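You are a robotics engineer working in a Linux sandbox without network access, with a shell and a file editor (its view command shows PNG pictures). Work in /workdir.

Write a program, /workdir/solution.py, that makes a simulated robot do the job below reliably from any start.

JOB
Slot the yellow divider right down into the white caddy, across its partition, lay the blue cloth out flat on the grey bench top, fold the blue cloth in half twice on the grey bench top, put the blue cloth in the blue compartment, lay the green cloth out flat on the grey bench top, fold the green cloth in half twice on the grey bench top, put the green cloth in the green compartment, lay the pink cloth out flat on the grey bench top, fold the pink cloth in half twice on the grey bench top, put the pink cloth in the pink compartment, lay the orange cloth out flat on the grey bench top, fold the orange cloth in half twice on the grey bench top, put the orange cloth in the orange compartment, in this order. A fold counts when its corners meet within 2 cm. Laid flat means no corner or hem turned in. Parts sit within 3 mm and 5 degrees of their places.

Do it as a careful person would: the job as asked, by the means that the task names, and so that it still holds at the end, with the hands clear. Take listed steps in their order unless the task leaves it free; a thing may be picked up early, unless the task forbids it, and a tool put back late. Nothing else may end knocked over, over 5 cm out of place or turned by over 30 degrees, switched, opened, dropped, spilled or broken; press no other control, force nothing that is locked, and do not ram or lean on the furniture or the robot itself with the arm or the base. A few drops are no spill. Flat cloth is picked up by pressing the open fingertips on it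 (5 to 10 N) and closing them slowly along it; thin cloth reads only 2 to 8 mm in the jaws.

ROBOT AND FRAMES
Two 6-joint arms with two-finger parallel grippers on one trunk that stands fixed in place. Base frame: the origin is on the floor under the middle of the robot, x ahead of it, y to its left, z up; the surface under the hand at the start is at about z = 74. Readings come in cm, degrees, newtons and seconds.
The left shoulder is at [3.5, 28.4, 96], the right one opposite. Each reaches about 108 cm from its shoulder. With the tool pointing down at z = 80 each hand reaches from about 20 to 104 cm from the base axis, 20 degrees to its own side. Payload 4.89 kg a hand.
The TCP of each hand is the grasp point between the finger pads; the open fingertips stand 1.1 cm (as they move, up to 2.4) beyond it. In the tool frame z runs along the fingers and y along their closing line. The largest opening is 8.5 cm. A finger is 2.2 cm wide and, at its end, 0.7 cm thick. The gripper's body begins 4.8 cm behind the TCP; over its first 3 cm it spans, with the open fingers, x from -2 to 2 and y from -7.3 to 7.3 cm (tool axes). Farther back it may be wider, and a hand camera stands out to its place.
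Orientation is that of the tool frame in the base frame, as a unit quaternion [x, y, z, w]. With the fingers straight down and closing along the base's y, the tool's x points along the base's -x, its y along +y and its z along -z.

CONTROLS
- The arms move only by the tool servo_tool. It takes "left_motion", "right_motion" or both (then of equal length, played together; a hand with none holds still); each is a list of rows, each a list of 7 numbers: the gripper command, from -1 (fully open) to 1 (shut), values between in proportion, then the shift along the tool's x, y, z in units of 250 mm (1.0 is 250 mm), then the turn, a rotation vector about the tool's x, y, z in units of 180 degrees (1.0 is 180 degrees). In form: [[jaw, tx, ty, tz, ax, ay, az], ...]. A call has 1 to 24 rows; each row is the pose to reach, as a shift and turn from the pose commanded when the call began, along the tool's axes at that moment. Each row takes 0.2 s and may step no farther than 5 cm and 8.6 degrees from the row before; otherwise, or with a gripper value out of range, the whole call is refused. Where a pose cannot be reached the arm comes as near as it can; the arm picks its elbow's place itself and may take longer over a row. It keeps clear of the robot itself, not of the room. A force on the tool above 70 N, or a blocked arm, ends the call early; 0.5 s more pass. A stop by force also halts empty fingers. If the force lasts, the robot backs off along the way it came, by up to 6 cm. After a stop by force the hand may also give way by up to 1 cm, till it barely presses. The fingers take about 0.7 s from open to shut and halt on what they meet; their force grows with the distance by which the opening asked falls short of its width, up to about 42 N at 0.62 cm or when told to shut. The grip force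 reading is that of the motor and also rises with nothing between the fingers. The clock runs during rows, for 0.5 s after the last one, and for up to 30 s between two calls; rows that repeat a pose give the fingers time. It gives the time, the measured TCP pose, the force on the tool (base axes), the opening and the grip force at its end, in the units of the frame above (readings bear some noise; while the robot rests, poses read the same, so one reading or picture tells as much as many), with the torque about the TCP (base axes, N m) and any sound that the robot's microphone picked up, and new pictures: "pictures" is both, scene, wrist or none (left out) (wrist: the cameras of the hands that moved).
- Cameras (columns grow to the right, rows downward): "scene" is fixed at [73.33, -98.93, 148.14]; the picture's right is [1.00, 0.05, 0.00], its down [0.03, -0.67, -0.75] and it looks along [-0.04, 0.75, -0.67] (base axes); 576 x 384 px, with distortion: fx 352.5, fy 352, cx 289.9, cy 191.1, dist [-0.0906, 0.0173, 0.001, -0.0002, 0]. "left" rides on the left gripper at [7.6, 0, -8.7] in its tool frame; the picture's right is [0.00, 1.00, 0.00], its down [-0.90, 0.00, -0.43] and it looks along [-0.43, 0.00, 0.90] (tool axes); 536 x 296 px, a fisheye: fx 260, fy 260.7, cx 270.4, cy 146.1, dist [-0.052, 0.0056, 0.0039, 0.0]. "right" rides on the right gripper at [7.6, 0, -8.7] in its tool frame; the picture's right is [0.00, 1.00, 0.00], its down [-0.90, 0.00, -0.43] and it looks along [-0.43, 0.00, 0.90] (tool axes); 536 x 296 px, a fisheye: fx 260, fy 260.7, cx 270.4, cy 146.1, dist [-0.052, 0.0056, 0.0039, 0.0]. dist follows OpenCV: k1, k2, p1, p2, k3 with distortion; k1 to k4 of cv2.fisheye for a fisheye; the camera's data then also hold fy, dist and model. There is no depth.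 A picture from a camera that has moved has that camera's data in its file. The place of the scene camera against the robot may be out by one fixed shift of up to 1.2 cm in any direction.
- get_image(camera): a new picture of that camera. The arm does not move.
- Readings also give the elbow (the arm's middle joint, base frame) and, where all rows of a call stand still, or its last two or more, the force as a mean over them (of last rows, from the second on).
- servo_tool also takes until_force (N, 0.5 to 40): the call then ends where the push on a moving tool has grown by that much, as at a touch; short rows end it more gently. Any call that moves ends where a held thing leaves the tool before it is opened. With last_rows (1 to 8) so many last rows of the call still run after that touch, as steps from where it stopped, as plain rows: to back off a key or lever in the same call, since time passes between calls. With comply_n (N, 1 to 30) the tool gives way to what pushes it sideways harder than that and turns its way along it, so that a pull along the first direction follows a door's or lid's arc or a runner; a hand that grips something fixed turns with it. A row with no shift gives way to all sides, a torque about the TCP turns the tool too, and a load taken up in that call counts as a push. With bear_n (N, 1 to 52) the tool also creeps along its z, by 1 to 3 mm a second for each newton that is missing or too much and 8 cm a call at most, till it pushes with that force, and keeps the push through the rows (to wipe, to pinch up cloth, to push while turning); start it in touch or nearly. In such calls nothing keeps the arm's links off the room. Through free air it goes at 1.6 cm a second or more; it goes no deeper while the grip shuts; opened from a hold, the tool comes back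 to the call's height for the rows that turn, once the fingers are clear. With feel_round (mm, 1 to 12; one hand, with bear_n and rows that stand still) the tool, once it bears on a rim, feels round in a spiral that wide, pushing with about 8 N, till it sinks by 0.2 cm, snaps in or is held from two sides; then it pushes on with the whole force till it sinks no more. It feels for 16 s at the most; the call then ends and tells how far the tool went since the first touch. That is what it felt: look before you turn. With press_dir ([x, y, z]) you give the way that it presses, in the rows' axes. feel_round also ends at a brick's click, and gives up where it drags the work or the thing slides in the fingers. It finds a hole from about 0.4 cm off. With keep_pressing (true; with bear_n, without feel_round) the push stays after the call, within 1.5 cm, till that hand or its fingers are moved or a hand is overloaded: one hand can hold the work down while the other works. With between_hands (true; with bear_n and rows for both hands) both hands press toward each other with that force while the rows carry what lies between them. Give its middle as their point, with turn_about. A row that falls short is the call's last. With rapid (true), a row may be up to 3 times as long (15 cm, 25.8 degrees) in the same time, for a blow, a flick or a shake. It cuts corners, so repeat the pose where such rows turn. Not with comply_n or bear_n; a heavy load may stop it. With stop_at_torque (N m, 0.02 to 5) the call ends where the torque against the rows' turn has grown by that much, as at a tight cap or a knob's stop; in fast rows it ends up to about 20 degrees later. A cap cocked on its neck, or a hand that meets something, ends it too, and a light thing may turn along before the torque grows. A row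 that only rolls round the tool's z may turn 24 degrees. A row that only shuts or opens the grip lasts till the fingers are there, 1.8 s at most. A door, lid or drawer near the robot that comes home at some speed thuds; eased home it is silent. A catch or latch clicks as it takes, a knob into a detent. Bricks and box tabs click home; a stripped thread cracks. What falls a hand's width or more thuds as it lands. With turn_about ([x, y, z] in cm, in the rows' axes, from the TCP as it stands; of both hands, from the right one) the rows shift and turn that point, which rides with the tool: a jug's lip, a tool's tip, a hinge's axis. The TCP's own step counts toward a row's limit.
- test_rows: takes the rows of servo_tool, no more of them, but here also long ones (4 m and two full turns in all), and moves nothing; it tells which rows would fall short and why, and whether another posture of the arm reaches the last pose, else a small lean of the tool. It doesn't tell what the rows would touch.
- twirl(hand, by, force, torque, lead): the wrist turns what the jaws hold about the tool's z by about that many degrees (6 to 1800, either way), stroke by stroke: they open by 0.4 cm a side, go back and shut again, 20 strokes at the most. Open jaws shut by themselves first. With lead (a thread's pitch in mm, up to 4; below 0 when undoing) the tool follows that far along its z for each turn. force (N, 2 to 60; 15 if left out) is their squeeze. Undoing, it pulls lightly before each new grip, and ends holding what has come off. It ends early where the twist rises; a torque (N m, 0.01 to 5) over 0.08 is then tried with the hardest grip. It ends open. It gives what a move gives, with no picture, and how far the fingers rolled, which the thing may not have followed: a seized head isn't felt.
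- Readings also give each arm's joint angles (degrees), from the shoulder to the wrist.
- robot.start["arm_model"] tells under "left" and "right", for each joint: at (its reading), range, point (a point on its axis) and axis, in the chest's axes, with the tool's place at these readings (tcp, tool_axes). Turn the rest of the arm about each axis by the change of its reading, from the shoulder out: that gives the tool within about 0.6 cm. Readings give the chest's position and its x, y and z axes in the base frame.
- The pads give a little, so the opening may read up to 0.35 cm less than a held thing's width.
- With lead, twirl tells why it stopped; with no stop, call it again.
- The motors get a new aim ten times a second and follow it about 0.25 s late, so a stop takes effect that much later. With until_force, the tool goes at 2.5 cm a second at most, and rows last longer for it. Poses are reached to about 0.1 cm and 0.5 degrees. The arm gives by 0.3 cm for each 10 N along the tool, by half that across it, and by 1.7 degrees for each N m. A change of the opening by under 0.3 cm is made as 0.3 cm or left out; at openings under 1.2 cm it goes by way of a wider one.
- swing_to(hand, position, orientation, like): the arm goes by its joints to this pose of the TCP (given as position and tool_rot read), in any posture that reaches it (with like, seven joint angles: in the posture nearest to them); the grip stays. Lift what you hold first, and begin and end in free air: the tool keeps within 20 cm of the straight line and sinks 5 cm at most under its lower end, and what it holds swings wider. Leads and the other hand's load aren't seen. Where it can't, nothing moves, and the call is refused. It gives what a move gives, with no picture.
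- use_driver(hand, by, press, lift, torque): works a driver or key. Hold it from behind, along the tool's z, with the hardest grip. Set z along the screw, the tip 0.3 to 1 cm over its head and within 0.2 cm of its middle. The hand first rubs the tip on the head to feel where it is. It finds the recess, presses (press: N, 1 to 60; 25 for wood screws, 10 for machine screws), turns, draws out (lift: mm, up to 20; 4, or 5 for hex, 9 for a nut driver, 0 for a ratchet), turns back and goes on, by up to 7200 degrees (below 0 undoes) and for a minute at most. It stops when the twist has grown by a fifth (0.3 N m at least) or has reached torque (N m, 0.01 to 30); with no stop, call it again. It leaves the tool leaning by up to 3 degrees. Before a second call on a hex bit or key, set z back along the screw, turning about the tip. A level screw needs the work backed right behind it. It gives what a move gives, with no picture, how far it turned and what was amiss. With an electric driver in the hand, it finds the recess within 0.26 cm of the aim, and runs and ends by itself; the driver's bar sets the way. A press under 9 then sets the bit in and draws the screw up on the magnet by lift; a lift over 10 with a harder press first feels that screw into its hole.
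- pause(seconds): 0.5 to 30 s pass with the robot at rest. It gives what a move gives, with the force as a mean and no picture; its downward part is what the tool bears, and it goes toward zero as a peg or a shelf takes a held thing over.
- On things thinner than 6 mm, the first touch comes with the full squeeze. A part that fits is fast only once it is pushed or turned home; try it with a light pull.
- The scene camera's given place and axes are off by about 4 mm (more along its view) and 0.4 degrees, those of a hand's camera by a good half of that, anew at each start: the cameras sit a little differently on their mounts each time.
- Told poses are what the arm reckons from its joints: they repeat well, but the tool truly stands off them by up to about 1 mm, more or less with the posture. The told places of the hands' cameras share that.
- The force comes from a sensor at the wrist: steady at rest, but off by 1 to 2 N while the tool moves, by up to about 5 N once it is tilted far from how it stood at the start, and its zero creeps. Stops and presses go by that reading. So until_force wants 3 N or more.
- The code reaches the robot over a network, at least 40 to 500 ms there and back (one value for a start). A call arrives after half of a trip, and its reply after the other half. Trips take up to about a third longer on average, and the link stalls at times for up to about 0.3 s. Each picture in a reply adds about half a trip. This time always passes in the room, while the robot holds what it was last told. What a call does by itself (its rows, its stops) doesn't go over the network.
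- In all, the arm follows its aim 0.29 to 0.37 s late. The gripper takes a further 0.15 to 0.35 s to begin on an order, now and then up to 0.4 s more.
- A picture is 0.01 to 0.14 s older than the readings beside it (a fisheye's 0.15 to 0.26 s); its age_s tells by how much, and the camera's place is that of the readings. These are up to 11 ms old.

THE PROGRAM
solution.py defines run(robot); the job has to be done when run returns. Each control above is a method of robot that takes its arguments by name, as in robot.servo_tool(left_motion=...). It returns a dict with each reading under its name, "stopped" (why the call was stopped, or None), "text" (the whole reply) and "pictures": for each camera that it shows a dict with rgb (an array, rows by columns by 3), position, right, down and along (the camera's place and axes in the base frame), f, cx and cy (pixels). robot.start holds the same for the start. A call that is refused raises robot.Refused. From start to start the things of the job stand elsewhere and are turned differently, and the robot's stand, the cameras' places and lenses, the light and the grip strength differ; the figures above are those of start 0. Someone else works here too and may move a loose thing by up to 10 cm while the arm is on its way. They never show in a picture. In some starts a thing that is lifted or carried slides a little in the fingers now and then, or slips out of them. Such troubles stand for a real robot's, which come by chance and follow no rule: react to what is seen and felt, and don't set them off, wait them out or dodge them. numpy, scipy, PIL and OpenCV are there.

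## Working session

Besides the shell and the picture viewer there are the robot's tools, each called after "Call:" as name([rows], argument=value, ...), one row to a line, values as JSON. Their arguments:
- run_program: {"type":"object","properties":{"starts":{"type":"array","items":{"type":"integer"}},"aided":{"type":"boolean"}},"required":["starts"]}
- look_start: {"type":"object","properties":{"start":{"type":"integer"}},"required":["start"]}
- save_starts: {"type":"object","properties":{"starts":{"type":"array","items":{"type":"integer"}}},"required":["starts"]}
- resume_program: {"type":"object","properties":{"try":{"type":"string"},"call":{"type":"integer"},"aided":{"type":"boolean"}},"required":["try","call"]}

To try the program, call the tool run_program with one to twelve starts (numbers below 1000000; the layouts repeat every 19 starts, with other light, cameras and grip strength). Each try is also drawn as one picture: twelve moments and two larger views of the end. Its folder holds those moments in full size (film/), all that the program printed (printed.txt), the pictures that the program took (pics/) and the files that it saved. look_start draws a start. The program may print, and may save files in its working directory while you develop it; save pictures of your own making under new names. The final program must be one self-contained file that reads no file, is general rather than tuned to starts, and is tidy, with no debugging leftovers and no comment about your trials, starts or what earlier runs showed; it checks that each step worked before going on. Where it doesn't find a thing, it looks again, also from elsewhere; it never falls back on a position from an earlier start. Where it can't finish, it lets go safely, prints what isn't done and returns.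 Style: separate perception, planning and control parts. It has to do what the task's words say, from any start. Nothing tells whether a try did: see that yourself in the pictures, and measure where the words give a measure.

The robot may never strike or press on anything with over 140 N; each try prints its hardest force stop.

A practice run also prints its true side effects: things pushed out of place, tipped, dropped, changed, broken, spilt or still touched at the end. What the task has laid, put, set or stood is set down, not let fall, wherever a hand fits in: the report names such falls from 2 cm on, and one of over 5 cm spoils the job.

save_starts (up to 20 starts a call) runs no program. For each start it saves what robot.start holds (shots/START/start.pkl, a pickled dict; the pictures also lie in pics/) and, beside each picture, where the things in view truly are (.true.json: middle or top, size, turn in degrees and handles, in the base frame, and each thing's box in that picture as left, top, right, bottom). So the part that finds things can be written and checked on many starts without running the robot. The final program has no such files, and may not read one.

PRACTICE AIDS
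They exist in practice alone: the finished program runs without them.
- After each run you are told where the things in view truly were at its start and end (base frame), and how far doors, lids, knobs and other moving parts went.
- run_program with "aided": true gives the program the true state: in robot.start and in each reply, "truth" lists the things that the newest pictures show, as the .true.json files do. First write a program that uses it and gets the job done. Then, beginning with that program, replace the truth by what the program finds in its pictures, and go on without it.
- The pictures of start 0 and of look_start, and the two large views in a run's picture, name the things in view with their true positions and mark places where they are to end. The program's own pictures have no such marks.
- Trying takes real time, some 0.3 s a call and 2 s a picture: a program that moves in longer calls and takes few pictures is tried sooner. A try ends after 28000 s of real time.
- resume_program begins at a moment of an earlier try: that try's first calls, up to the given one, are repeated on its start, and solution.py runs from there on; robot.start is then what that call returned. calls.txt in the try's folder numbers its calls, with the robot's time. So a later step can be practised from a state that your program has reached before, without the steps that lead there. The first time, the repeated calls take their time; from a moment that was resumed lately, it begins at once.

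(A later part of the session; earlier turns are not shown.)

```bash
cd /workdir && cat src/p0_head.py src/p4_clothplan.py
```

```text
"""Slots the divider into the caddy, then lays out, folds and puts away four cloths.

Parts: geometry, perception, planning, control and the job itself. Units: cm, degrees, newtons.
"""
import contextlib
import itertools
from dataclasses import astuple, dataclass, replace
from functools import cached_property

import cv2
import numpy as np
from scipy import ndimage
from scipy.optimize import least_squares
from scipy.spatial.transform import Rotation

HANDS = ("left", "right")
SIDE = {"left": 1.0, "right": -1.0}
OTHER = {"left": "right", "right": "left"}
CLOTHS = ("blue", "green", "pink", "orange")

NOMINAL_BENCH_Z = 74.0
FULL_OPENING = 8.5
LEAST_OPENING = 1.4  # the fingers reach narrower openings only by a slow detour
FINGERTIP = 2.4  # how far the shut fingertips stand beyond the TCP

# The caddy in its own frame, whose x runs along the divider's slot.
CADDY_SIDE, CADDY_HEIGHT, CADDY_FLOOR = 34.0, 4.0, 0.45
LABEL_SIDE = 13.0
LABELS = {"blue": (-8.4, 8.4), "green": (-8.4, -8.4), "pink": (8.4, 8.4), "orange": (8.4, -8.4)}
DIVIDER_SIZE = np.array([33.0, 0.4, 5.2])
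STAND_SIZE = (22.0, 5.0)
CLOTH_SIDE = 25.5


class Trouble(Exception):
    """A step did not go as planned."""


# ======================================================================================
# Geometry
# ======================================================================================

def turn(axis, degrees):
    return Rotation.from_euler(axis, degrees, degrees=True).as_matrix()


def norm(v):
    return np.linalg.norm(v, axis=-1)


def unit(v):
    v = np.asarray(v, float)
    return v / (norm(v)[..., None] + 1e-12)


def heading(v):
    return float(np.degrees(np.arctan2(v[1], v[0])))


def direction(degrees):
    return np.array([np.cos(np.radians(degrees)), np.sin(np.radians(degrees))])


def leftward(v):
    return np.stack([-v[..., 1], v[..., 0]], -1)


def cross(a, b):
    return a[..., 0] * b[..., 1] - a[..., 1] * b[..., 0]


def wrap(angle, period=360.0, about=0.0):
    return (angle - about + period / 2) % period - period / 2 + about


def at_height(xy, z):
    xy = np.asarray(xy, float)[..., :2]
    return np.concatenate([xy, np.full(xy.shape[:-1] + (1,), z)], -1)


def rectangle(centre, yaw, length, width):
    """The corners of a rectangle, anticlockwise."""
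    u = direction(yaw)
    signs = np.array([[1, 1], [-1, 1], [-1, -1], [1, -1]]) / 2
    return np.asarray(centre)[:2] + (signs * [length, width]) @ np.array([u, leftward(u)])


def along_sides(polygon, count):
    """So many evenly spaced points on each side of a polygon."""
    return np.vstack(np.linspace(polygon, np.roll(polygon, -1, 0), count, endpoint=False))


# ---- handling the divider --------------------------------------------------------------

DIVIDER_GRIP = np.array([-1.9, 0.0, 2.3])  # beside the middle, so that the fingers clear the partition


def divider_grip(divider, opening=0.0):
    return Pose(divider.to_base(DIVIDER_GRIP), divider.yaw, -divider.dip, opening)


def divider_seat(caddy):
    return Placed(caddy.to_base([0, 0, DIVIDER_SIZE[2] / 2]), wrap(caddy.yaw, 180))


def slotting(seat):
    """The hand's poses that work the divider in, weaving so that it finds its way: first the far end into its slot,
    then the near end, then the notch over the partition."""
    rim = CADDY_HEIGHT - CADDY_FLOOR
    along, across, about_end = np.array([[1, 0, 0, 0, 0], [0, 1, 0, 0, 0], [0, 0.5, 0, -np.degrees(1 / DIVIDER_SIZE[0]), 0]])

    def weave(first, last, way, swings):
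        return [(x, 0, z, 0, dip) + swing * way for (x, z, dip), swing in zip(np.linspace(first, last, len(swings)), swings)]

    points = [(-0.3, 0, rim + 1.8, 0, 3.5),
              *weave((-0.3, rim + 1.05, 3.5), (-0.3, rim + 0.4, 3.5), across, [0.25, -0.25] * 3),
              *weave((-0.15, rim + 0.2, 3.5), (0.5, rim - 0.8, 3.5), across, [0.25, -0.25] * 3 + [0.17, -0.12, 0.07, 0]),
              *weave((0.5, rim - 0.8, 3), (0.65, rim - 0.8, -0.3), about_end,
                     np.linspace(0.15, 0.5, 43) * np.sin(np.linspace(0, 7 * np.pi, 43))),
              *weave((0.3, rim / 2 + 0.15, 0), (0.3, rim / 2 - 0.6, 0), along, [0.3, -0.3] * 3 + [0]), (0.3, 0, -0.4, 0, 0)]
    return [divider_grip(Placed(seat.to_base(point[:3]), seat.yaw + point[3], point[4])) for point in points]


# ---- handling cloth --------------------------------------------------------------------

SMALL_BITE, LARGE_BITE = 2.7, 3.6  # the openings from which a cloth is pinched up
CLAMP_DEPTH = 2.3  # how far the fingers reach into a cloth from its side
OVERHANG = 2.3  # how far a cloth is slid out over the bench's edge, so that a finger gets under it
RELEASE = 2.4  # the opening that lets go of a folded cloth
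OFF_EDGE = 1.55  # how far from the edge the middle of a finger passes along it
LEANS = ((60, 0), (54, 0), (54, 8), (52, 15), (48, 22), (48, 30))  # tilts and splays of a hand at the edge, the best first


@dataclass(frozen=True)
class Track:
    """A straight way over a surface for one hand, or for two side by side."""
    origin: np.ndarray
    way: np.ndarray
    yaws: dict
    sense: float = 0.0  # 1 where the left hand keeps to the left of the way, -1 where the right one does
    span: float = 0.0
    splay: float = 0.0  # how far two hands lean away from each other

    def at(self, along, height, tilt=0.0, opening=0.0):
        """The hands' poses at a point of the track; with a positive tilt the wrists go ahead."""
        poses = {}
        for hand, yaw in self.yaws.items():
            outward = self.sense * SIDE[hand] * leftward(self.way)
            xy = self.origin[:2] + along * self.way + outward * self.span / 2
            poses[hand] = touching(xy, self.origin[2] + height, yaw, opening, tilt * self.way + self.splay * outward)
        return poses

    def moved(self, middle, by, ahead):
        """The track turned by an angle, with its origin so far ahead of a place."""
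        way = direction(heading(self.way) + by)
        return replace(self, origin=middle + ahead * at_height(way, 0), way=way,
                       yaws={hand: yaw + by for hand, yaw in self.yaws.items()})

    def spanning(self, span):
        return replace(self, span=span, splay=float(np.clip(2 * (19 - span), 0, 16)))


def raised(poses, by):
    return {hand: pose.raised(by) for hand, pose in poses.items()}


def abreast(tracks, along, height, tilt, opening=0.0):
    """The poses of hands that each follow a track of their own."""
    return {hand: pose for track in tracks for hand, pose in track.at(along, height, tilt, opening).items()}


class Plan:
    def landmarks(self, reach):
        """The stages by which to judge whether the arms can carry the plan out."""
        raise NotImplementedError

    def suits(self, reach):
        return reach.allows(*self.landmarks(reach))


@dataclass(frozen=True)
class Laying(Plan):
    """How a cloth is taken up, hung from the hands and laid down along a track, up to the track's origin."""
    grips: dict
    track: Track
    free: float  # how far the cloth hangs below the fingertips
    drag: float  # how far its end is drawn over the surface
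    tilt: float
    height: float = 0.3

    def hanging(self):
        return self.track.at(-self.free - self.drag - 2, self.free + 2.5)

    def ascent(self, reach):
        lifts = [{hand: pose.raised(share * (self.free + 1.5)).but(opening=0.0) for hand, pose in self.grips.items()}
                 for share in (1, 0.75, 0.5, 0.25)]
        return [next(filter(reach.allows, lifts), lifts[-1]), self.hanging()]

    def descent(self):
        at, free = self.track.at, self.free
        return [at(-free - self.drag, free), at(-free - self.drag / 2, free - 1.5), at(-free, free - 3),
                at(-1.5, 3, self.tilt), at(0, self.height, self.tilt)]

    def retreat(self, opening):
        return self.track.at(0.3 + self.tilt / 12, self.height + 3.6 - self.tilt / 16, self.tilt, opening)

    def landmarks(self, reach):
        return [self.grips, *self.ascent(reach), *self.descent()[::2], self.retreat(RELEASE)]

    def suits(self, reach):
        stages = [reach.with_rests(stage) for stage in self.landmarks(reach)]
        return reach.allows(*stages) and reach.passes(*stages[1:3])


class Draping(Laying):
    """A laying that lets the cloth down beside the bench and draws it over the edge, so that no hem is stubbed."""

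    def hanging(self):
        return self.track.at(-self.drag, self.free + 2.5, self.tilt / 2)

    def descent(self):
        return [self.track.at(along, self.height + above, self.tilt)
                for along, above in ((-self.drag, 1), (5 - self.drag, 0), (0, 0))]


@dataclass(frozen=True)
class Sliding(Plan):
    """How the hands press their open fingertips on a cloth and slide it over the bench, from stop to stop."""
    stops: list

    def approach(self):
        return [raised(self.stops[0], above) for above in (1.5, 0.5, 0)]

    def push(self):
        rows = []
        for first, last in zip(self.stops, self.stops[1:]):
            count = 3 + int(max(norm(last[hand].xy - first[hand].xy) for hand in first) / 1.3)
            rows += [{hand: first[hand].toward(last[hand], share) for hand in first} for share in np.linspace(0, 1, count)]
        return rows

    def landmarks(self, reach):
        return [raised(self.stops[0], 7), *self.stops, raised(self.stops[-1], 7)]


@dataclass(frozen=True)
class Clamping(Plan):
    """How the hands reach under the corners that overhang the bench's edge, and clamp all layers there.

    Each hand's track begins where its fingertips are to hold the cloth, and leads out of the cloth.
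    """
    tracks: list
    tilt: float
    splay: float  # leans the hands over the bench, away from the robot's trunk

    def approach(self):
        return {hand: pose.but(position=pose.position - 4.7 * pose.axes[:, 2]) for hand, pose in self.entry().items()}

    def entry(self, share=1.0, sunk=1.0, swing=0.0):
        tracks = [replace(track, splay=self.splay) for track in self.tracks]
        poses = abreast(tracks, -share * (self.tilt - 34) / 20, -0.3 - sunk * (3.9 - self.splay / 45), self.tilt,
                        self.OPENING * share)
        outward = swing * (0.4 - self.splay / 35) + sunk * self.splay / 75
        return {hand: pose.at(pose.xy - [outward, 0]) for hand, pose in poses.items()}

    def closing(self):
        """The lower fingers rise under the drooping cloth and swing out with it; only then the upper ones come down."""
        return [self.entry(*point) for point in ((0.9, 0.75), (0.8, 0.5, 0.6), (0.7, 0.3, 1), (0.55, 0.15, 1), (0.4, 0.15, 0.5),
                                                 (0.24, 0.15), (0.24, 0.15), (0, 0), (0, 0))]

    def landmarks(self, reach):
        return [self.approach(), self.entry(), *self.ascent(), *self.descent(), self.retreat()]

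    def suits(self, reach):
        return reach.allows(*self.landmarks(reach), gap=-np.inf)


@dataclass(frozen=True)
class Flipping(Clamping):
    """Turns one end of a cloth over, on a slack arc, onto the other end."""
    goals: list  # the hands' tracks at the other end
    spin: float

    OPENING = 6.2

    def on_arc(self, share, height, spun, along=0.0, opening=0.0):
        poses = {}
        for track, goal in zip(self.tracks, self.goals):
            (hand,), radius = track.yaws, norm(goal.origin - track.origin) / 2
            first, last = (way.at(along - 0.6 * height, height * radius, tilt, opening)[hand]
                           for way, tilt in ((replace(track, splay=self.splay), self.tilt), (goal, 52)))
            poses[hand] = first.toward(last, share).spun(SIDE[hand] * spun * self.spin)
        return poses

    def ascent(self):
        return [self.on_arc(*point) for point in ((0.05, 0.25, 0.15), (0.14, 0.5, 0.3), (0.4, 0.88, 0.5), (0.5, 1, 0.63))]

    def descent(self):
        return [self.on_arc(*point) for point in ((0.72, 0.7, 0.8), (0.9, 0.35, 0.93), (1, 0.12, 1))]

    def retreat(self):
        return self.on_arc(1, 0.15, 1, 4.5, RELEASE)


class Turning(Flipping):
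    """Turns a whole cloth over: lifts it, lets it down beside the bench and draws it back over the edge."""

    def ascent(self):
        lifting, hanging = [(0.05, 0.25, 0.15), (0.1, 0.6, 0.3), (0.05, 1.3, 0.5)], [(-0.05, 1.95, 0.6)] * 4
        return [self.on_arc(*point) for point in (*lifting, *hanging, (-0.05, 1, 0.6), (0.4, 0.85, 0.7))]


@dataclass(frozen=True)
class Stowing(Clamping):
    """Hangs a folded cloth from its four own corners, carries it over the caddy's walls and lays it down."""
    start: Track  # the hand's track, turned toward the cloth's diagonal
    goal: Track  # the same in the compartment

    OPENING = 7.2
    SKEW = 27  # how far that track is turned
    FREE = 15.0  # how far the cloth hangs below the fingertips

    def on(self, track, *point):
        return {hand: pose.swung(self.SKEW + self.splay / 3) for hand, pose in track.at(*point).items()}

    def ascent(self):
        clear = self.FREE + DIVIDER_SIZE[2] + 2.5
        return [*(self.on(self.start, *point) for point in ((-2, 5, 45), (-7, 13, 25), (-7, clear, 25))),
                self.on(self.goal, 3 - self.FREE, clear, 25)]

    def descent(self):
        landing = [(ahead - self.FREE, self.FREE - down, 25) for ahead, down in ((2, -0.3), (3.6, 1.9), (7.7, 4.8))]
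        return [self.on(self.goal, *point) for point in (*landing, (-2.3, 4.3, 30), (-1.9, 2.3, 30))]

    def retreat(self):
        return self.on(self.goal, 1.7, 6, 30, RELEASE)


def in_order(options):
    return [plan for _, plan in sorted(options, key=lambda option: option[0])]


def work_spot(room, edge):
    """The place by the bench's edge, nearly ahead of the robot, that has the most room for the flat cloth."""
    return min((edge.to_base([CLOTH_SIDE / 2 + 3, along, 0]) for along in range(-14, 15)),
               key=lambda spot: room.crowding(rectangle(spot, edge.yaw, CLOTH_SIDE + 2, CLOTH_SIDE + 3)) + spot[1] ** 2 / 8)


def place_aside(spot, room):
    """A free place behind the work spot."""
    return min((spot + [26, shift, 0] for shift in range(-15, 26, 5)),
               key=lambda place: room.crowding(rectangle(place, 0, 22, 22)))


@dataclass(frozen=True)
class Bite:
    """A pinch beside a corner that holds one of its sides level."""
    place: np.ndarray
    side: np.ndarray  # the way that side runs
    inward: np.ndarray
    opening: float

    @classmethod
    def beside(cls, corner, forward, z, opening):
        side, other = (corner.ahead, corner.behind) if forward else (corner.behind, corner.ahead)
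        inward = leftward(side) if forward else -leftward(side)
        depth = opening / 2 + 0.45
        narrowing = np.clip(depth * (other @ side) / max(other @ inward, 0.3), -0.5, 2.0)
        return cls(at_height(corner.tip + (opening - 0.8 + narrowing) * side + depth * inward, z), side, inward, opening)


def two_hand_spreads(bites, spot, reach, room):
    """The ways to spread a cloth by the hem between two bites, the easiest first. That hem ends nearest the robot."""
    free = CLOTH_SIDE - bites[0].opening - 0.4
    options = []
    for order, flips, lean in itertools.product((1, -1), ((0, 0), (0, 1), (1, 0)), (0, 10, 18)):
        held = dict(zip(HANDS, bites[::order]))
        chord = held["right"].place - held["left"].place
        swing = wrap(heading(chord) + 90)
        yaws = {hand: SIDE[hand] * (180 * flip - 90) for hand, flip in zip(HANDS, flips)}
        track = Track(spot, direction(180), yaws, -1).spanning(np.clip(norm(chord) - 1.5, 9, 19))
        grips = {}
        for hand, bite in held.items():
            yaw = yaws[hand] + swing + wrap(heading(bite.side) - heading(SIDE[hand] * chord))
            apart = -lean * direction(yaw) * (direction(yaw) @ bite.side)
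            grips[hand] = touching(bite.place, bite.place[2], yaw, bite.opening, apart)
        if abs(swing) < 125 and reach.allows(grips):
            cost = abs(swing) + 60 * sum(flips) + 2 * lean + 15 * order - 8 * min(reach.gap(grips), 5)
            options += [(cost - 3 * tilt - 8 * drag, Laying(grips, track.moved(spot, 0, free - CLOTH_SIDE / 2), free, drag, tilt))
                        for tilt, drag in itertools.product((30, 15, 0), (7, 4, 2))]
    return in_order(options)


def one_hand_spreads(bites, spot, reach, room):
    """The ways to hang a cloth from one of some bites and lay it down again, the easiest first."""
    half = CLOTH_SIDE / np.sqrt(2)
    free = 2 * half - 5
    beds = [(spot + [2, shift, 0], bearing) for bearing in (-115, -90, -65, 65, 90, 115) for shift in (-5, 0, 5, 10)]
    costs = [room.crowding(rectangle(middle, bearing, 2 * half + 12, 20)) + norm(middle - spot) + abs(abs(bearing) - 90) / 6
             for middle, bearing in beds]
    options = []
    for hand, bite, lean, facing in itertools.product(HANDS, bites, (0, 15, -15), (1, -1)):
        yaw = wrap(heading(facing * bite.side), about=reach.bearing(hand, bite.place))
        grips = {hand: touching(bite.place, bite.place[2], yaw, bite.opening, lean * direction(yaw))}
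        if reach.allows(grips, raised(grips, 7)):
            for cost, (middle, bearing) in zip(costs, beds):
                by = wrap(yaw + bearing - heading(bite.inward), about=reach.bearing(hand, middle)) - yaw
                track = Track(middle, bite.inward, {hand: yaw}).moved(middle, by, free - half)
                options.append((cost + abs(by) / 15 + abs(lean), Laying(grips, track, free, 4, 30)))
    return in_order(options)


def pair_promise(cloth, first, second, laid):
    """How likely two corners, anticlockwise in this order, are the two ends of a hem that isn't turned in."""
    chord = second.tip - first.tip
    run = (second.place - first.place) % cloth.perimeter
    bends = [abs(wrap(heading(way) - heading(chord))) for way in (first.ahead, -second.behind)]
    doubt = ((max(norm(chord) - CLOTH_SIDE - 0.5, 0) / 1.5) ** 2 + (max(run - CLOTH_SIDE - 1, 0) / 7) ** 2
             + (max(CLOTH_SIDE - 3 - run, 0) / 3.5) ** 2 + (max(max(bends) - 45, 0) / 30) ** 2)
    if cloth.opened > 0.72:
        doubt += 2 * np.clip(CLOTH_SIDE - 0.8 - norm(chord), 0, 2) + 2 * (1 - cross(unit(chord), laid))
    return np.sqrt(first.promise * second.promise) * (np.exp(-doubt / 2) + 0.02) * (13 < norm(chord) < 33)


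def spreads(cloth, spot, reach, room, shunned, laid, most_hands, opening):
    """The ways to open a cloth out, the most promising first.

    They keep off the shunned places. 'laid' is the way that the cloth was last laid down, or zero.
    """
    hull = cv2.convexHull(np.float32(cloth.outline))[:, 0]
    corners, lifted = [], laid.any()
    for corner in cloth.corners():
        promise = corner.promise + (0.15 if lifted else 0.02) * corner.pointed * (depth_inside(hull, corner.tip) < 1)
        promise *= 0.05 ** sum(norm(corner.tip - place) < 5 for place in shunned)
        corners.append(replace(corner, promise=promise / (1 + room.crowding(rectangle(corner.tip, 0, 5, 5)) / 4)))
    choices = [(-corner.promise * (0.03 if lifted else 0.2) * min(norm(corner.tip - cloth.middle) / 14, 1.2),
                (one_hand_spreads, corner, corner)) for corner in corners]
    if most_hands == 2:
        choices += [(-pair_promise(cloth, *pair, laid), (two_hand_spreads, *pair))
                    for pair in itertools.permutations(corners, 2)]
    for planner, first, second in in_order(choice for choice in choices if choice[0] < 0):
        bites = Bite.beside(first, True, spot[2], opening), Bite.beside(second, False, spot[2], opening)
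        if all(room.fingers_fit(bite.place) for bite in bites):
            plans = (plan for plan in planner(bites, spot, reach, room) if plan.suits(reach))
            yield from itertools.compress(plans, (rank in (0, 1, 3, 6, 10, 15) for rank in range(16)))


def pressing(lie, inward, span):
    """The poses of two hands whose open fingertips stand side by side on a flat cloth, so far inward of a place."""
    track = Track(lie.to_base([inward, 0, 0]), direction(lie.yaw), {hand: lie.yaw - 90 * SIDE[hand] for hand in HANDS}, 1, span)
    return track.at(0, 0.2, 0, 8.0)


def danglings(frame, spot, edge):
    """The ways to let the near half of a cloth hang over the bench's edge, where all that is turned in falls open,
    and to draw it back by its far hem."""
    far = Placed(at_height(frame[2:].mean(0), spot[2]), heading(leftward(frame[2] - frame[3])))
    for staying in (12, 15):
        lies = [Placed(edge.to_base([inward, edge.to_own(spot)[1], 0]), edge.yaw) for inward in (staying, CLOTH_SIDE + 1.5)]
        yield Sliding([pressing(lie, -5.8, np.clip(norm(frame[2] - frame[3]) - 4.5, 16, 21)) for lie in (far, *lies)])


def smoothings(frame, k, reach):
    """The ways to stroke a corner out with the opening fingers: one holds the cloth, the other pushes on."""
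    way = unit(frame[k] - frame[k - 2])
    options = []
    for hand, half in itertools.product(HANDS, (90, -90)):
        yaw = wrap(heading(way) + half)
        track = Track(at_height(frame[k] - 6 * way, reach.bench_z), way, {hand: yaw})
        stops = [track.at(0.6 * (opening - 1.5), 0.2, -3.5, opening) for opening in np.linspace(1.5, FULL_OPENING, 4)]
        options.append((abs(yaw) - SIDE[hand] * way[1], Sliding(stops)))
    return in_order(options)


def first_folds(frame, spot, edge):
    """The ways to lift the flat cloth by its midline and lay it down doubled."""
    opening = 3.4
    midline = (frame[0] + frame[3] - frame[1] - frame[2]) / 2
    swing = heading(midline) - 90
    line = Track(at_height(frame.mean(0), spot[2]), direction(swing), {hand: swing - 90 * SIDE[hand] for hand in HANDS},
                 1, norm(midline) - 3.8)
    for tilt, inward, outward in itertools.product((35, 20, 5), (20, 17, 14.5), (4, 2.5)):
        track = line.moved(edge.to_base([inward, edge.to_own(spot)[1], 0]), edge.yaw - swing, 0)
        yield Draping(line.at(0, 0, 0, opening), track, (CLOTH_SIDE - opening) / 2, inward + outward, tilt, 1.6)


def lie_of(frame, z):
    """The middle of a frame's first side, facing the opposite side."""
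    return Placed(at_height(frame[:2].mean(0), z), heading(frame[2:].mean(0) - frame[:2].mean(0)))


def squared(frame):
    """The frame of a flat cloth that has the same first side."""
    return np.vstack([frame[:2], frame[1::-1] + CLOTH_SIDE * leftward(unit(frame[1] - frame[0]))])


def berths(frame, edge, room, reach, planner):
    """The places, the best for a planner's clampings first, at which a frame's first side overhangs the bench's edge."""
    corners = lie_of(frame, 0).to_own(at_height(frame, 0))
    options = []
    for along in np.arange(-10, 22.1, 2):
        berth = edge.to_base(corners + [-OVERHANG, along, 0])[:, :2]
        plan = next((plan for plan in planner(berth) if plan.suits(reach)), None)
        if plan:
            hands = rectangle(berth[2:].mean(0), edge.yaw, 8, norm(berth[3] - berth[2]) + 21)
            crowding = room.crowding(berth + [2 * OVERHANG, 0]) + room.crowding(hands) / 3
            options.append((crowding + abs(along) / 4 + abs((berth - frame)[:, 1].mean()) / 2 + plan.splay - plan.tilt, berth))
    return in_order(options)


def unbent(frame, berth):
    """The frame of a cloth that lies about a berth, with its corners in that order and its overhang straightened."""
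    frame = min((np.roll(frame, k, 0) for k in range(4)), key=lambda rolled: norm(rolled - berth).sum())
    return np.vstack([frame[:1:-1] + unit(frame[:2] - frame[:1:-1]) * norm(berth[:2] - berth[:1:-1])[:, None], frame[2:]])


def slidings(frame, berth, reach, leading):
    """The ways to slide a cloth to a berth: a flat one with both hands, a folded one with one hand, whose fingers stand
    along a long cloth and across a square one."""
    lie, goal = lie_of(frame, reach.bench_z), lie_of(berth, reach.bench_z)
    if norm(frame[1] - frame[0]) > 0.75 * CLOTH_SIDE:
        return [Sliding([pressing(place, OVERHANG + 6.5, 19) for place in (lie, goal)])]
    is_long = norm(frame[2] - frame[1]) > 0.75 * CLOTH_SIDE
    inward, yaw, opening, thickness = (CLOTH_SIDE / 2, 90, 8.0, 0.4) if is_long else (OVERHANG + 4.5, 0, 6.0, 0.7)
    options = []
    for hand, half, laps in itertools.product(HANDS, (0, 180), (0, -1, 1)):
        by = wrap(goal.yaw - lie.yaw) + 360 * laps
        midway = wrap(lie.yaw + yaw + half + by / 2, about=reach.bearing(hand, lie.position))
        first, last = (touching(place.to_base([inward, 0, 0]), reach.bench_z + thickness, midway + share * by, opening)
                       for place, share in ((lie, -0.5), (goal, 0.5)))
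        turned = last.at((first.xy + last.xy) / 2)
        options.append((2 * abs(by) + abs(midway) + 100 * (hand != leading), Sliding([{hand: pose} for pose in (first, turned, last)])))
    return in_order(options)


def side_track(hand, corner, other, margin, depth, z):
    """The track of a hand that lies on its side and holds a cloth so far from a corner toward another one, and so deep."""
    along = unit(other - corner)
    outward = SIDE[hand] * leftward(along) * np.sign(along[0])
    way = unit(outward - along / 9)
    return Track(at_height(corner + margin * along - depth * outward, z), way, {hand: wrap(heading(way) - 90 * SIDE[hand])}, -1)


def clamp_margin(corner, edge):
    """How far from an overhanging corner the middle of a finger passes."""
    return -edge.to_own(at_height(corner, 0))[0] - OFF_EDGE


def flippings(kind, corners, places, edge, aside=0.0):
    """The ways to turn two overhanging corners over onto two places, or a little aside of them.

    They slip on a little as the fingers open, so they are put down short.
    """
    depth, z = min(CLAMP_DEPTH, norm(corners[1] - corners[0]) / 2 - 3.75), edge.position[2]
    for (tilt, splay), spin in itertools.product(LEANS, (150, 140)):
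        tracks, goals = [], []
        for hand, corner, place in zip(HANDS, corners, places + aside * max(1 - splay / 20, 0)):
            margin = clamp_margin(corner, edge)
            tracks.append(side_track(hand, corner, place, margin, depth, z))
            goals.append(side_track(hand, place, corner, margin + 0.15 + splay / 28, depth + 0.3, z))
        yield kind(tracks, tilt, splay, goals, spin)


def turnings(frame, edge):
    places = edge.to_base(edge.to_own(at_height(frame[:2], 0)) * [0, 1, 0] + [CLOTH_SIDE + 3, 0, 0])
    return flippings(Turning, frame[:2], places[:, :2], edge)


def second_folds(frame, edge, open_side):
    """The upper layers are laid a little toward the open side, since they draw back from there as the cloth is put away."""
    return flippings(Flipping, frame[:2], frame[:1:-1], edge, 0.45 * open_side)


def stowings(frame, edge, hand, caddy, colour, reach):
    """The ways to take a folded cloth by the overhanging corner on a hand's side and lay it in its compartment.

    That corner ends by the caddy's outer wall, which is lower than the divider.
    """
    k, label = HANDS.index(hand), LABELS[colour]
    track = side_track(hand, frame[k], frame[3 - k], clamp_margin(frame[k], edge), CLAMP_DEPTH + 0.3, edge.position[2])
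    start = track.moved(track.origin, SIDE[hand] * Stowing.SKEW, 0)
    lie = Placed(at_height(frame.mean(0), edge.position[2]), heading(frame[k] - frame[k + 2]))
    for lean, end in itertools.product(LEANS, (-1, 1)):
        bed = Placed(caddy.to_base([*label, 0]), caddy.yaw + heading([end, np.sign(label[1])]))
        by = wrap(bed.yaw - lie.yaw, about=reach.bearing(hand, bed.position) - start.yaws[hand])
        yield Stowing([track], *lean, start, start.moved(bed.to_base(lie.to_own(start.origin)), by, 0))
```

```bash
cd /workdir && cat src/p6_hands.py
```

```text
class Hands:
    """What the hands do over the bench."""

    def __init__(self, arms, reach):
        self.arms, self.reach = arms, reach

    def route(self, *stages):
        """The way to the first of some stages and on through the others; a hand that has no part in them rests."""
        now = self.arms.poses()
        route = self.reach.route(now, stages[0]) + [self.reach.with_rests(stage, now) for stage in stages[1:]]
        moving = [hand for hand in HANDS
                  if hand in stages[0] or not all(self.arms.is_at(hand, stage[hand]) for stage in route)]
        return [{hand: stage[hand] for hand in moving} for stage in route]

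    def travel(self, *stages):
        self.arms.follow(self.route(*stages))

    def find(self, plans):
        """The first of some plans that the arms can carry out, or None."""
        likely = itertools.islice((plan for plan in plans if plan.suits(self.reach)), 40)
        return next((plan for plan in likely if self.arms.can_follow(self.route(*plan.landmarks(self.reach)))), None)

    def choose(self, plans):
        plan = self.find(plans)
        if plan is None:
            raise Trouble("the arms cannot get at it")
        return plan

    def lifts(self, hands, *heights):
        return [raised(self.arms.poses(hands), height) for height in heights]

    def holding(self, least=0.02):
        return [hand for hand in HANDS if self.arms.opening[hand] == 0 and self.arms.width(hand) > least]

    def check_hold(self, hands, least=0.02):
        if len(self.holding(least)) < len(hands):
            raise Trouble("the fingers hold nothing")

    def feel(self, hand, point, yaw, above=1.2, press=4):
        """Presses the shut fingertips on a surface at about a point. Gives the surface's height."""
        pose = touching(point, point[2], yaw)
        self.travel({hand: pose.raised(above)})
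        self.arms.move([{hand: pose.raised(-1.0)}], step=0.25, until_force=press)
        self.arms.move(self.lifts([hand], 0, 0, 0), bear_n=press)
        return self.arms.pose(hand).tips[2]

    # ---- the divider ----

    def take(self, hand, grip):
        self.arms.follow([{hand: grip}], step=0.5, until_force=8)
        self.arms.shut([hand])
        self.check_hold([hand])

    def carry(self, hand, goal):
        """Lifts what a hand holds straight up to a goal's height, and takes it there."""
        self.arms.follow([{hand: self.arms.pose(hand).at(z=goal.position[2])}, {hand: goal}, {hand: goal}], step=2)
        self.check_hold([hand])

    def slot(self, hand, seat):
        """Works the held divider down toward its seat. Gives how far above it the divider has stopped."""
        self.arms.move([{hand: pose} for pose in slotting(seat)], step=0.3, until_force=18)
        self.check_hold([hand])
        return self.arms.pose(hand).position[2] - divider_grip(seat).position[2]

    def put_back(self, hand, grip):
        self.carry(hand, grip.raised(7))
        self.arms.move([{hand: grip}], step=0.4, until_force=8)

    # ---- cloth ----

    def pinch(self, poses):
        """Presses the open fingertips on cloth, shuts them along it and lifts a little."""
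        self.travel(*(raised(poses, height) for height in (0.9, 0.4, 0.18)))
        self.arms.shut(poses, rows=int(1.4 * max(pose.opening for pose in poses.values()) + 0.6), bear_n=7)
        self.arms.move(self.lifts(poses, 0.25, 0.3, 0.35, 0.5, 3))
        self.check_hold(poses, 0.04)

    def lay(self, plan, opening=RELEASE):
        """Lays the hanging cloth down and lets go of it."""
        self.check_hold(plan.grips)
        self.arms.follow(plan.descent(), step=2.7)
        self.arms.open(plan.grips, opening)
        self.arms.move([plan.retreat(opening)], step=2)

    def spread(self, plan):
        """Lifts a cloth till it hangs free, and lays it down along the plan's track."""
        self.pinch(plan.grips)
        self.arms.follow(plan.ascent(self.reach), step=4)
        self.lay(self.stretch(plan) if len(plan.grips) == 2 else plan, 1.5)

    def stretch(self, plan):
        """Draws the hands apart till the cloth between them is just taut. Gives the plan for that span."""
        widest = replace(plan, track=plan.track.spanning(1.3 * CLOTH_SIDE))
        self.arms.move([widest.hanging()], step=0.2, until_force=3)
        left, right = self.arms.poses().values()
        return replace(plan, track=plan.track.spanning(norm(left.tips - right.tips) - 0.4))

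    def slide(self, plan):
        self.travel(*plan.approach())
        self.arms.follow(plan.push(), bear_n=5)

    def fold(self, plan):
        self.pinch(plan.grips)
        self.arms.follow(plan.ascent(self.reach), step=2.7)
        self.lay(plan)

    def clamp(self, plan):
        """Clamps the overhanging corners and lifts them."""
        self.travel(plan.approach())
        self.arms.move([plan.entry()], step=0.5, until_force=8)
        if not all(self.arms.is_at(*item) for item in plan.entry().items()):
            raise Trouble("the fingers did not get under it")
        self.arms.follow(plan.closing())
        self.check_hold(plan.approach(), 0.12)
        self.arms.follow(plan.ascent(), step=2.7)

    def put_down(self, plan):
        """Lays the clamped cloth down and draws the fingers out."""
        self.check_hold(plan.retreat())
        self.arms.follow(plan.descent(), step=2)
        self.arms.open(plan.retreat(), RELEASE)
        self.arms.move([plan.retreat()], step=1)

    def let_go(self, spot):
        """Opens and clears the hands. A cloth that hangs from them is first laid down about a spot."""
        held = self.arms.poses(self.holding())
        if any(pose.tips[2] > spot[2] + 5 for pose in held.values()):
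            shift = spot - np.mean([pose.tips for pose in held.values()], 0)
            stages = [{hand: self.reach.drawn_in(hand, pose.but(position=pose.position + by)) for hand, pose in held.items()}
                      for by in (at_height(shift, 0) - [7, 0, 0], shift + [7, 0, 2])]
            self.arms.move(self.route(*stages), step=2.7)
        self.arms.open(HANDS, 3.0)
        self.arms.move([{hand: self.reach.drawn_in(hand, now.raised(8)) for hand, now in self.arms.poses().items()}])


class Lookout:
    """Takes the hands' cameras to where they are needed, and keeps what they have shown."""

    def __init__(self, hands):
        self.hands, self.arms, self.reach = hands, hands.arms, hands.reach
        self.bench = BenchMap()
        self.caddy = None
        self.bare_labels = set(CLOTHS)
        self.hand = "right"  # the leading hand, which is the one on the caddy's side

    @property
    def z(self):
        return self.reach.bench_z

    def look_from(self, hand, pose):
        pose = self.reach.drawn_in(hand, pose)
        self.arms.move(self.hands.route({hand: pose}, {hand: pose}))
        return self.arms.look(hand)

    def look_down(self, xy, height):
        """Takes a picture from over a place, with the leading hand where it can get there."""
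        options = {hand: self.reach.lookout(hand, xy, self.z + height, self.arms.pose(hand).yaw) for hand in HANDS}
        hand = min(HANDS, key=lambda hand: options[hand][0] + 5 * (hand != self.hand))
        view = self.look_from(hand, options[hand][1] or self.reach.rest(hand))
        if self.caddy:
            self.bench.update(view, self.z)
        return view

    def search(self, name, spot, first_views):
        """Gives what 'spot' finds in the first picture that shows it, looking over the whole bench if need be."""
        further = (self.look_down(xy, 50) for xy in ((60, -40), (75, -15), (45, -15), (45, 25), (75, 25)))
        for view in itertools.chain(first_views, further):
            found = spot(view)
            if found:
                return found, view
        raise Trouble(f"the {name} is nowhere to be seen")

    def note_caddy(self, caddy):
        self.caddy = caddy
        self.bench.solids["caddy"] = rectangle(caddy.position, caddy.yaw, CADDY_SIDE + 2, CADDY_SIDE + 2)

    def see_caddy(self):
        caddy, view = self.search("caddy", lambda view: spot_caddy(view, self.z),
                                  [self.look_down(self.caddy.position[:2], 42)])
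        if self.bare_labels:
            self.note_caddy(measure_caddy([view], caddy, self.bare_labels)[0])
        elif norm(caddy.position - self.caddy.position) > 1.5:
            self.note_caddy(caddy)
        return view

    def survey(self):
        """Finds the caddy, and from it the bench's height and the true place of the leading hand's camera."""
        self.note_caddy(self.search("caddy", lambda view: spot_caddy(view, self.z), [self.arms.look("scene")])[0])
        self.hand = min(HANDS, key=lambda hand: norm(self.caddy.position - self.reach.base[hand]))
        views, side = [self.see_caddy()], SIDE[self.hand]
        for inward, height, yaw, lean in ((8, 32, 90, -22), (0, 20, 0, -18), (-4, 30, -90, -22), (34, 30, -90, 8)):
            place = self.caddy.position[:2] - [0, side * inward]
            views.append(self.look_from(self.hand, viewpoint(place, self.z + height, -side * yaw, lean)))
        caddy, _ = measure_caddy(views, self.caddy, calibrate=True, height_leeway=5)
        floor = self.hands.feel(self.hand, caddy.to_base([*LABELS["blue"], 0]), 0.0)
        caddy, self.arms.mount_error[self.hand] = measure_caddy(
            views, Placed(at_height(caddy.position, floor), caddy.yaw), calibrate=True)
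        self.note_caddy(caddy)
        self.reach.bench_z = floor - CADDY_FLOOR
        return views

    def see_divider(self):
        """Measures the caddy, and the divider in its stand."""
        views = self.survey()
        divider, _ = self.search("upright divider", lambda view: spot_divider(view, self.z + 5.8), views)
        divider = measure_divider(views, replace(divider, yaw=wrap(divider.yaw, 180)))
        self.bench.solids["stand"] = rectangle(divider.position, divider.yaw, *STAND_SIZE)
        return divider

    @cached_property
    def edge(self):
        """The bench's near edge."""
        views = (self.look_down(np.array([self.bench.solids["caddy"][:, 0].min() - nearer, y]), 32)
                 for nearer, y in ((0, 0), (0, 15), (10, 0)))
        edge, _ = self.search("bench's edge", lambda view: measure_edge(view, self.bench.near_edge(), self.z), views)
        self.reach.bench_x = edge.position[0]
        return edge

    def see_cloth(self, colour, height, thickness, near=None):
        """Looks at a cloth, from elsewhere if need be, till its whole outline shows. None if it isn't on the bench."""
        elsewhere = [(55, 0), (75, 25), (75, -25), (50, 35)]
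        cloth = None
        for _ in range(7):
            near = self.bench.place_of(colour) if near is None else near
            if near is None and not elsewhere:
                break
            near = elsewhere.pop(0) if near is None else near
            cloth = find_cloth(self.look_down(near, height), colour, self.z + thickness, near, self.bench.solids["caddy"])
            if cloth and cloth.whole:
                break
            near, height = cloth and cloth.middle, min(height + 5, 55)
        return cloth
```

```bash
cd /workdir && cat src/p7_job.py
```

```text
# ======================================================================================
# The job
# ======================================================================================

class Step:
    def __init__(self, lookout):
        self.lookout, self.hands, self.arms, self.reach = lookout, lookout.hands, lookout.arms, lookout.reach


class DividerStep(Step):
    """Takes the divider from its stand and slots it into the caddy."""

    name = "slotting the divider into the caddy"

    def do(self):
        divider = None
        for _ in range(5):
            try:
                self.carry_in(divider or self.lookout.see_divider())
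            except Trouble as trouble:
                print(f"The divider needs another go: {trouble}.")
            divider = self.feel_in_slot() if self.lookout.caddy else None
            if divider and abs(divider_seat(self.lookout.caddy).to_own(divider.to_base(DIVIDER_ENDS))[:, 2]).max() < 0.3:
                return
        raise Trouble("the divider would not go home")

    def holds(self, view):
        return divider_in_place(view, divider_seat(self.lookout.caddy))

    def carry_in(self, divider):
        """Carries the divider into its slot, or back to where it stood if it doesn't go in."""
        hand, caddy = self.lookout.hand, self.lookout.caddy
        if not divider_in_place(self.lookout.look_from(hand, divider_grip(divider, 3.0).raised(4)), divider):
            raise Trouble("it has been moved")
        try:
            self.hands.take(hand, divider_grip(divider, 3.0))
            self.hands.carry(hand, slotting(divider_seat(caddy))[0])
            view = self.arms.look(hand)
            if sum(label_in_place(view, caddy, colour) for colour in CLOTHS) < 2:
                raise Trouble("the caddy has been moved")
            if self.hands.slot(hand, divider_seat(caddy)) > 0.6:
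                raise Trouble("it has not found its slot")
        except Trouble:
            if self.hands.holding():
                self.hands.put_back(hand, divider_grip(divider))
            raise
        finally:
            self.arms.open([hand], 3.0)

    def feel_in_slot(self):
        """The divider's pose, from a press on either end, if it stands in its slot. Otherwise None."""
        if not self.holds(self.lookout.see_caddy()):
            return None
        hand, seat = self.lookout.hand, divider_seat(self.lookout.caddy)
        tops = seat.to_base(DIVIDER_ENDS + [0, 0, DIVIDER_SIZE[2] / 2])
        near, far = (self.hands.feel(hand, top, seat.yaw - 90 * SIDE[hand], CADDY_HEIGHT + 0.5) - top[2] for top in tops)
        return Placed(seat.to_base([0, 0, (near + far) / 2]), seat.yaw, heading([norm(tops[1] - tops[0]), near - far]))


class ClothStep(Step):
    """Lays a cloth out, folds it twice and puts it away. Where a part of that turns out badly, it starts afresh."""

    MOST_ATTEMPTS, MOST_MOVES = 8, 130
    PATIENCE = 6  # after so many fruitless spreads with two hands the cloth is hung from one corner

    def __init__(self, lookout, colour):
        super().__init__(lookout)
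        self.colour = colour
        self.name = f"laying out, folding and putting away the {colour} cloth"
        self.moves = iter(range(self.MOST_MOVES))
        self.patience = self.PATIENCE
        self.clearings = 3  # how often another cloth may yet be laid aside
        self.leeway = 0.0  # how much of the checks' safety margin is given up
        self.near = None  # where the cloth was last laid down
        self.laid = np.zeros(2)  # the way that it was laid down
        self.shunned = []  # the places where pinching it is of no use
        self.missed = False  # whether a pinch has failed since
        self.dangled = False  # whether the cloth has hung over the bench's edge since
        self.turns = 0  # how often it has been turned over since
        self.smoothings = 0  # after how many of these turns a corner was last stroked out

    def do(self):
        for attempt in range(self.MOST_ATTEMPTS):
            self.leeway = 0.05 * attempt
            try:
                return self.stow(self.fold_again(self.fold(self.lay_flat())))
            except Trouble as trouble:
                self.recover(trouble)
        raise Trouble(f"the {self.colour} cloth went wrong time after time")

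    def holds(self, view):
        return label_covered(view, self.lookout.caddy, self.colour)

    def recover(self, trouble):
        print(f"The {self.colour} cloth needs another go: {trouble}.")
        self.hands.let_go(self.spot())

    def room(self):
        return Room(self.lookout.bench, self.colour)

    def spot(self):
        edge = self.lookout.edge
        return work_spot(self.room(), edge)

    def note_laid(self, spot, way):
        self.lookout.bench.forget(self.colour)
        self.near, self.laid, self.shunned = spot[:2], way, []
        self.missed = self.dangled = False
        self.turns = self.smoothings = 0

    def see(self, height, thickness):
        cloth = self.lookout.see_cloth(self.colour, height, thickness, self.near)
        if cloth is None:
            raise Trouble("it is not on the bench")
        return cloth

    def berth(self, frame, planner):
        """A place, fit for a planner's clamping, at which the first side of the cloth's frame overhangs the bench's edge."""
        for berth in berths(frame, self.lookout.edge, self.room(), self.reach, planner):
            if self.hands.find(planner(berth)):
                return berth
        raise Trouble("the arms cannot work at the bench's edge")

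    def slide(self, frame, berth):
        self.hands.slide(self.hands.choose(slidings(frame, berth, self.reach, self.lookout.hand)))
        self.lookout.bench.forget(self.colour)
        self.near, self.shunned = berth.mean(0), []

    # ---- laying out ----

    def lay_flat(self):
        """Works at the cloth till nothing is turned in. Gives the flat cloth."""
        limits = (min(checks ** 2 / 50 - 0.1, 1.3) for checks in itertools.count())
        for _ in self.moves:
            try:
                cloth = self.lookout.see_cloth(self.colour, 38 if self.near is None else 48, 0.15, self.near)
                if cloth is None:
                    self.take_out()
                elif self.turns and cloth.is_nearly_flat() and cloth.unevenness() <= next(limits):
                    if cloth.unevenness() > 0.3:
                        print(f"A corner of the {self.colour} cloth stays creased.")
                    return cloth
                else:
                    self.flatten(cloth)
            except Trouble as trouble:
                self.recover(trouble)
        raise Trouble("it would not lie flat")

    def flatten(self, cloth):
        """Makes the one move that the cloth needs next."""
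        if cloth.opened > 0.58:
            self.patience = self.PATIENCE
        if cloth.is_nearly_flat():
            if self.smoothings < self.turns and cloth.corner_faults().max() > 0.15:
                return self.smooth(cloth)
            if not self.dangled:
                return self.dangle(cloth)
            if cloth.near_hem_is_open() and self.turns < 3:
                return self.turn_over(cloth)
        if not self.make_room():
            self.spread(cloth, self.spot())

    def spread(self, cloth, spot):
        """A small bite is apt to leave the layers below behind; a large one holds more surely."""
        most_hands = 2 if self.patience > 0 else 1
        opening = LARGE_BITE if cloth.opened > 0.58 or self.missed else SMALL_BITE
        plan = self.hands.choose(spreads(cloth, spot, self.reach, self.room(), self.shunned, self.laid, most_hands, opening))
        try:
            self.hands.spread(plan)
        except Trouble:
            if self.missed:
                empty = [hand for hand in plan.grips if hand not in self.hands.holding(0.04)]
                self.shunned += [plan.grips[hand].xy for hand in empty or plan.grips]
            self.missed = True
            raise
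        self.patience = self.patience - 1 if len(plan.grips) == 2 else self.PATIENCE
        self.note_laid(spot, plan.track.way)

    def dangle(self, cloth):
        self.dangled = True
        self.hands.slide(self.hands.choose(danglings(cloth.frame, self.spot(), self.lookout.edge)))

    def turn_over(self, cloth):
        """Lets the far hem fall open, and brings it to the bench's edge."""
        self.turns, self.dangled = self.turns + 1, False
        frame, edge = squared(cloth.frame), self.lookout.edge
        berth = self.berth(frame, lambda frame: turnings(frame, edge))
        self.slide(frame, berth)
        plan = self.hands.choose(turnings(berth, edge))
        self.hands.clamp(plan)
        self.hands.put_down(plan)
        self.near = self.near + [OVERHANG + 3, 0]

    def smooth(self, cloth):
        self.smoothings = self.turns
        self.hands.slide(self.hands.choose(smoothings(cloth.frame, np.argmax(cloth.corner_faults()), self.reach)))

    def make_room(self):
        """Lays another cloth aside if it lies where this one is to be laid out. Gives whether there was one."""
        spot = self.spot()
        others = set(self.lookout.bench.cloths_in(rectangle(spot, 0, CLOTH_SIDE, CLOTH_SIDE))) - {self.colour}
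        if not others or self.clearings == 0:
            return False
        self.clearings -= 1
        other = ClothStep(self.lookout, min(others))
        cloth, room = other.see(42, 0.15), other.room()
        plan = self.hands.choose(spreads(cloth, spot, self.reach, room, [], other.laid, 1, LARGE_BITE))
        self.hands.pinch(plan.grips)
        self.arms.follow(plan.ascent(self.reach)[:1], step=4)
        self.hands.let_go(place_aside(spot, room))
        self.lookout.look_down(spot[:2] + [15, 0], 48)
        return True

    def take_out(self):
        """Takes the cloth out of the caddy and lays it on the bench."""
        view, spot = self.lookout.see_caddy(), self.spot()
        caddy = self.lookout.caddy
        for place in places_in_caddy(view, caddy, self.colour):
            if all(norm(place[:2] - tried) > 2 for tried in self.shunned):
                self.shunned.append(place[:2])
                bites = [Bite(place, direction(caddy.yaw + by), direction(caddy.yaw + by + 90), LARGE_BITE) for by in (0, 90)]
                plan = self.hands.choose(one_hand_spreads(bites, spot, self.reach, self.room()))
                self.hands.spread(plan)
                self.lookout.bare_labels.add(self.colour)
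                return self.note_laid(spot, plan.track.way)
        raise Trouble("it is nowhere to be seen")

    # ---- folding and putting away ----

    def fold(self, flat):
        spot = self.spot()
        plan = self.hands.choose(first_folds(flat.frame, spot, self.lookout.edge))
        self.hands.fold(plan)
        self.note_laid(plan.track.origin[:2] - plan.free / 2 * plan.track.way, plan.track.way)
        cloth = self.see(42, 0.4)
        self.shunned = list(cloth.frame[2:])
        if cloth.first_fold_error(self.laid) > self.leeway:
            raise Trouble("the corners of the first fold don't meet")
        return cloth

    def slide_out(self, frame, planner):
        """Slides the folded cloth to a berth. Gives a planner's plan for the cloth as it then lies."""
        berth = self.berth(frame, planner)
        for _ in range(3):
            self.slide(frame, berth)
            frame = unbent(self.see(38, 0.3).frame, berth)
            if (abs(frame - berth)[:2] < [0.45, 2.0]).all():
                return self.hands.choose(planner(frame))
        raise Trouble("it would not slide to the bench's edge")

    def fold_again(self, doubled):
        """Gives the direction in which the cloth's four own corners then lie."""
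        side = SIDE[self.lookout.hand]
        plan = self.slide_out(np.roll(doubled.frame, -int(side), 0),
                              lambda frame: second_folds(frame, self.lookout.edge, direction(90 * side)))
        self.hands.clamp(plan)
        self.hands.put_down(plan)
        self.note_laid(self.near + [CLOTH_SIDE / 4, 0], direction(180))
        self.patience = 0
        return unit([1, side])

    def stow(self, open_corner):
        hand, caddy = self.lookout.hand, self.lookout.caddy
        cloth = self.see(30, 0.7)
        if cloth.second_fold_error(open_corner) > self.leeway:
            raise Trouble("the corners of the second fold don't meet")
        frame = np.roll(cloth.frame, HANDS.index(hand) - np.argmax(cloth.frame @ open_corner), 0)
        plan = self.slide_out(frame, lambda frame: stowings(frame, self.lookout.edge, hand, caddy, self.colour, self.reach))
        self.hands.clamp(plan)
        view = self.arms.look(hand)
        if not any(label_in_place(view, caddy, colour) for colour in CLOTHS):
            self.hands.let_go(self.spot())
            self.lookout.see_caddy()
            raise Trouble("the caddy has been moved")
        self.hands.put_down(plan)
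        self.lookout.bench.forget(self.colour)
        self.lookout.bare_labels.discard(self.colour)
        view = self.lookout.look_down(caddy.to_base([*LABELS[self.colour], 0])[:2], 30)
        if stowing_error(view, caddy, self.colour) > 2 * self.leeway:
            self.take_out()
            raise Trouble("it did not stay folded in its compartment")


def run(robot):
    lookout = Lookout(Hands(Arms(robot), Reach(robot.start)))
    steps = [DividerStep(lookout)] + [ClothStep(lookout, colour) for colour in CLOTHS]
    done = []
    try:
        for step in steps:
            step.do()
            done.append(step)
        view = lookout.see_caddy()
        done = [step for step in steps if step.holds(view)]
    except Trouble as trouble:
        print(f"Giving up: {trouble}.")
    with contextlib.suppress(Trouble):
        lookout.hands.travel(lookout.reach.with_rests({}, lookout.arms.poses()))
    undone = [step.name for step in steps if step not in done]
    print("Not done: " + "; ".join(undone) + "." if undone else "The job is done.")
```

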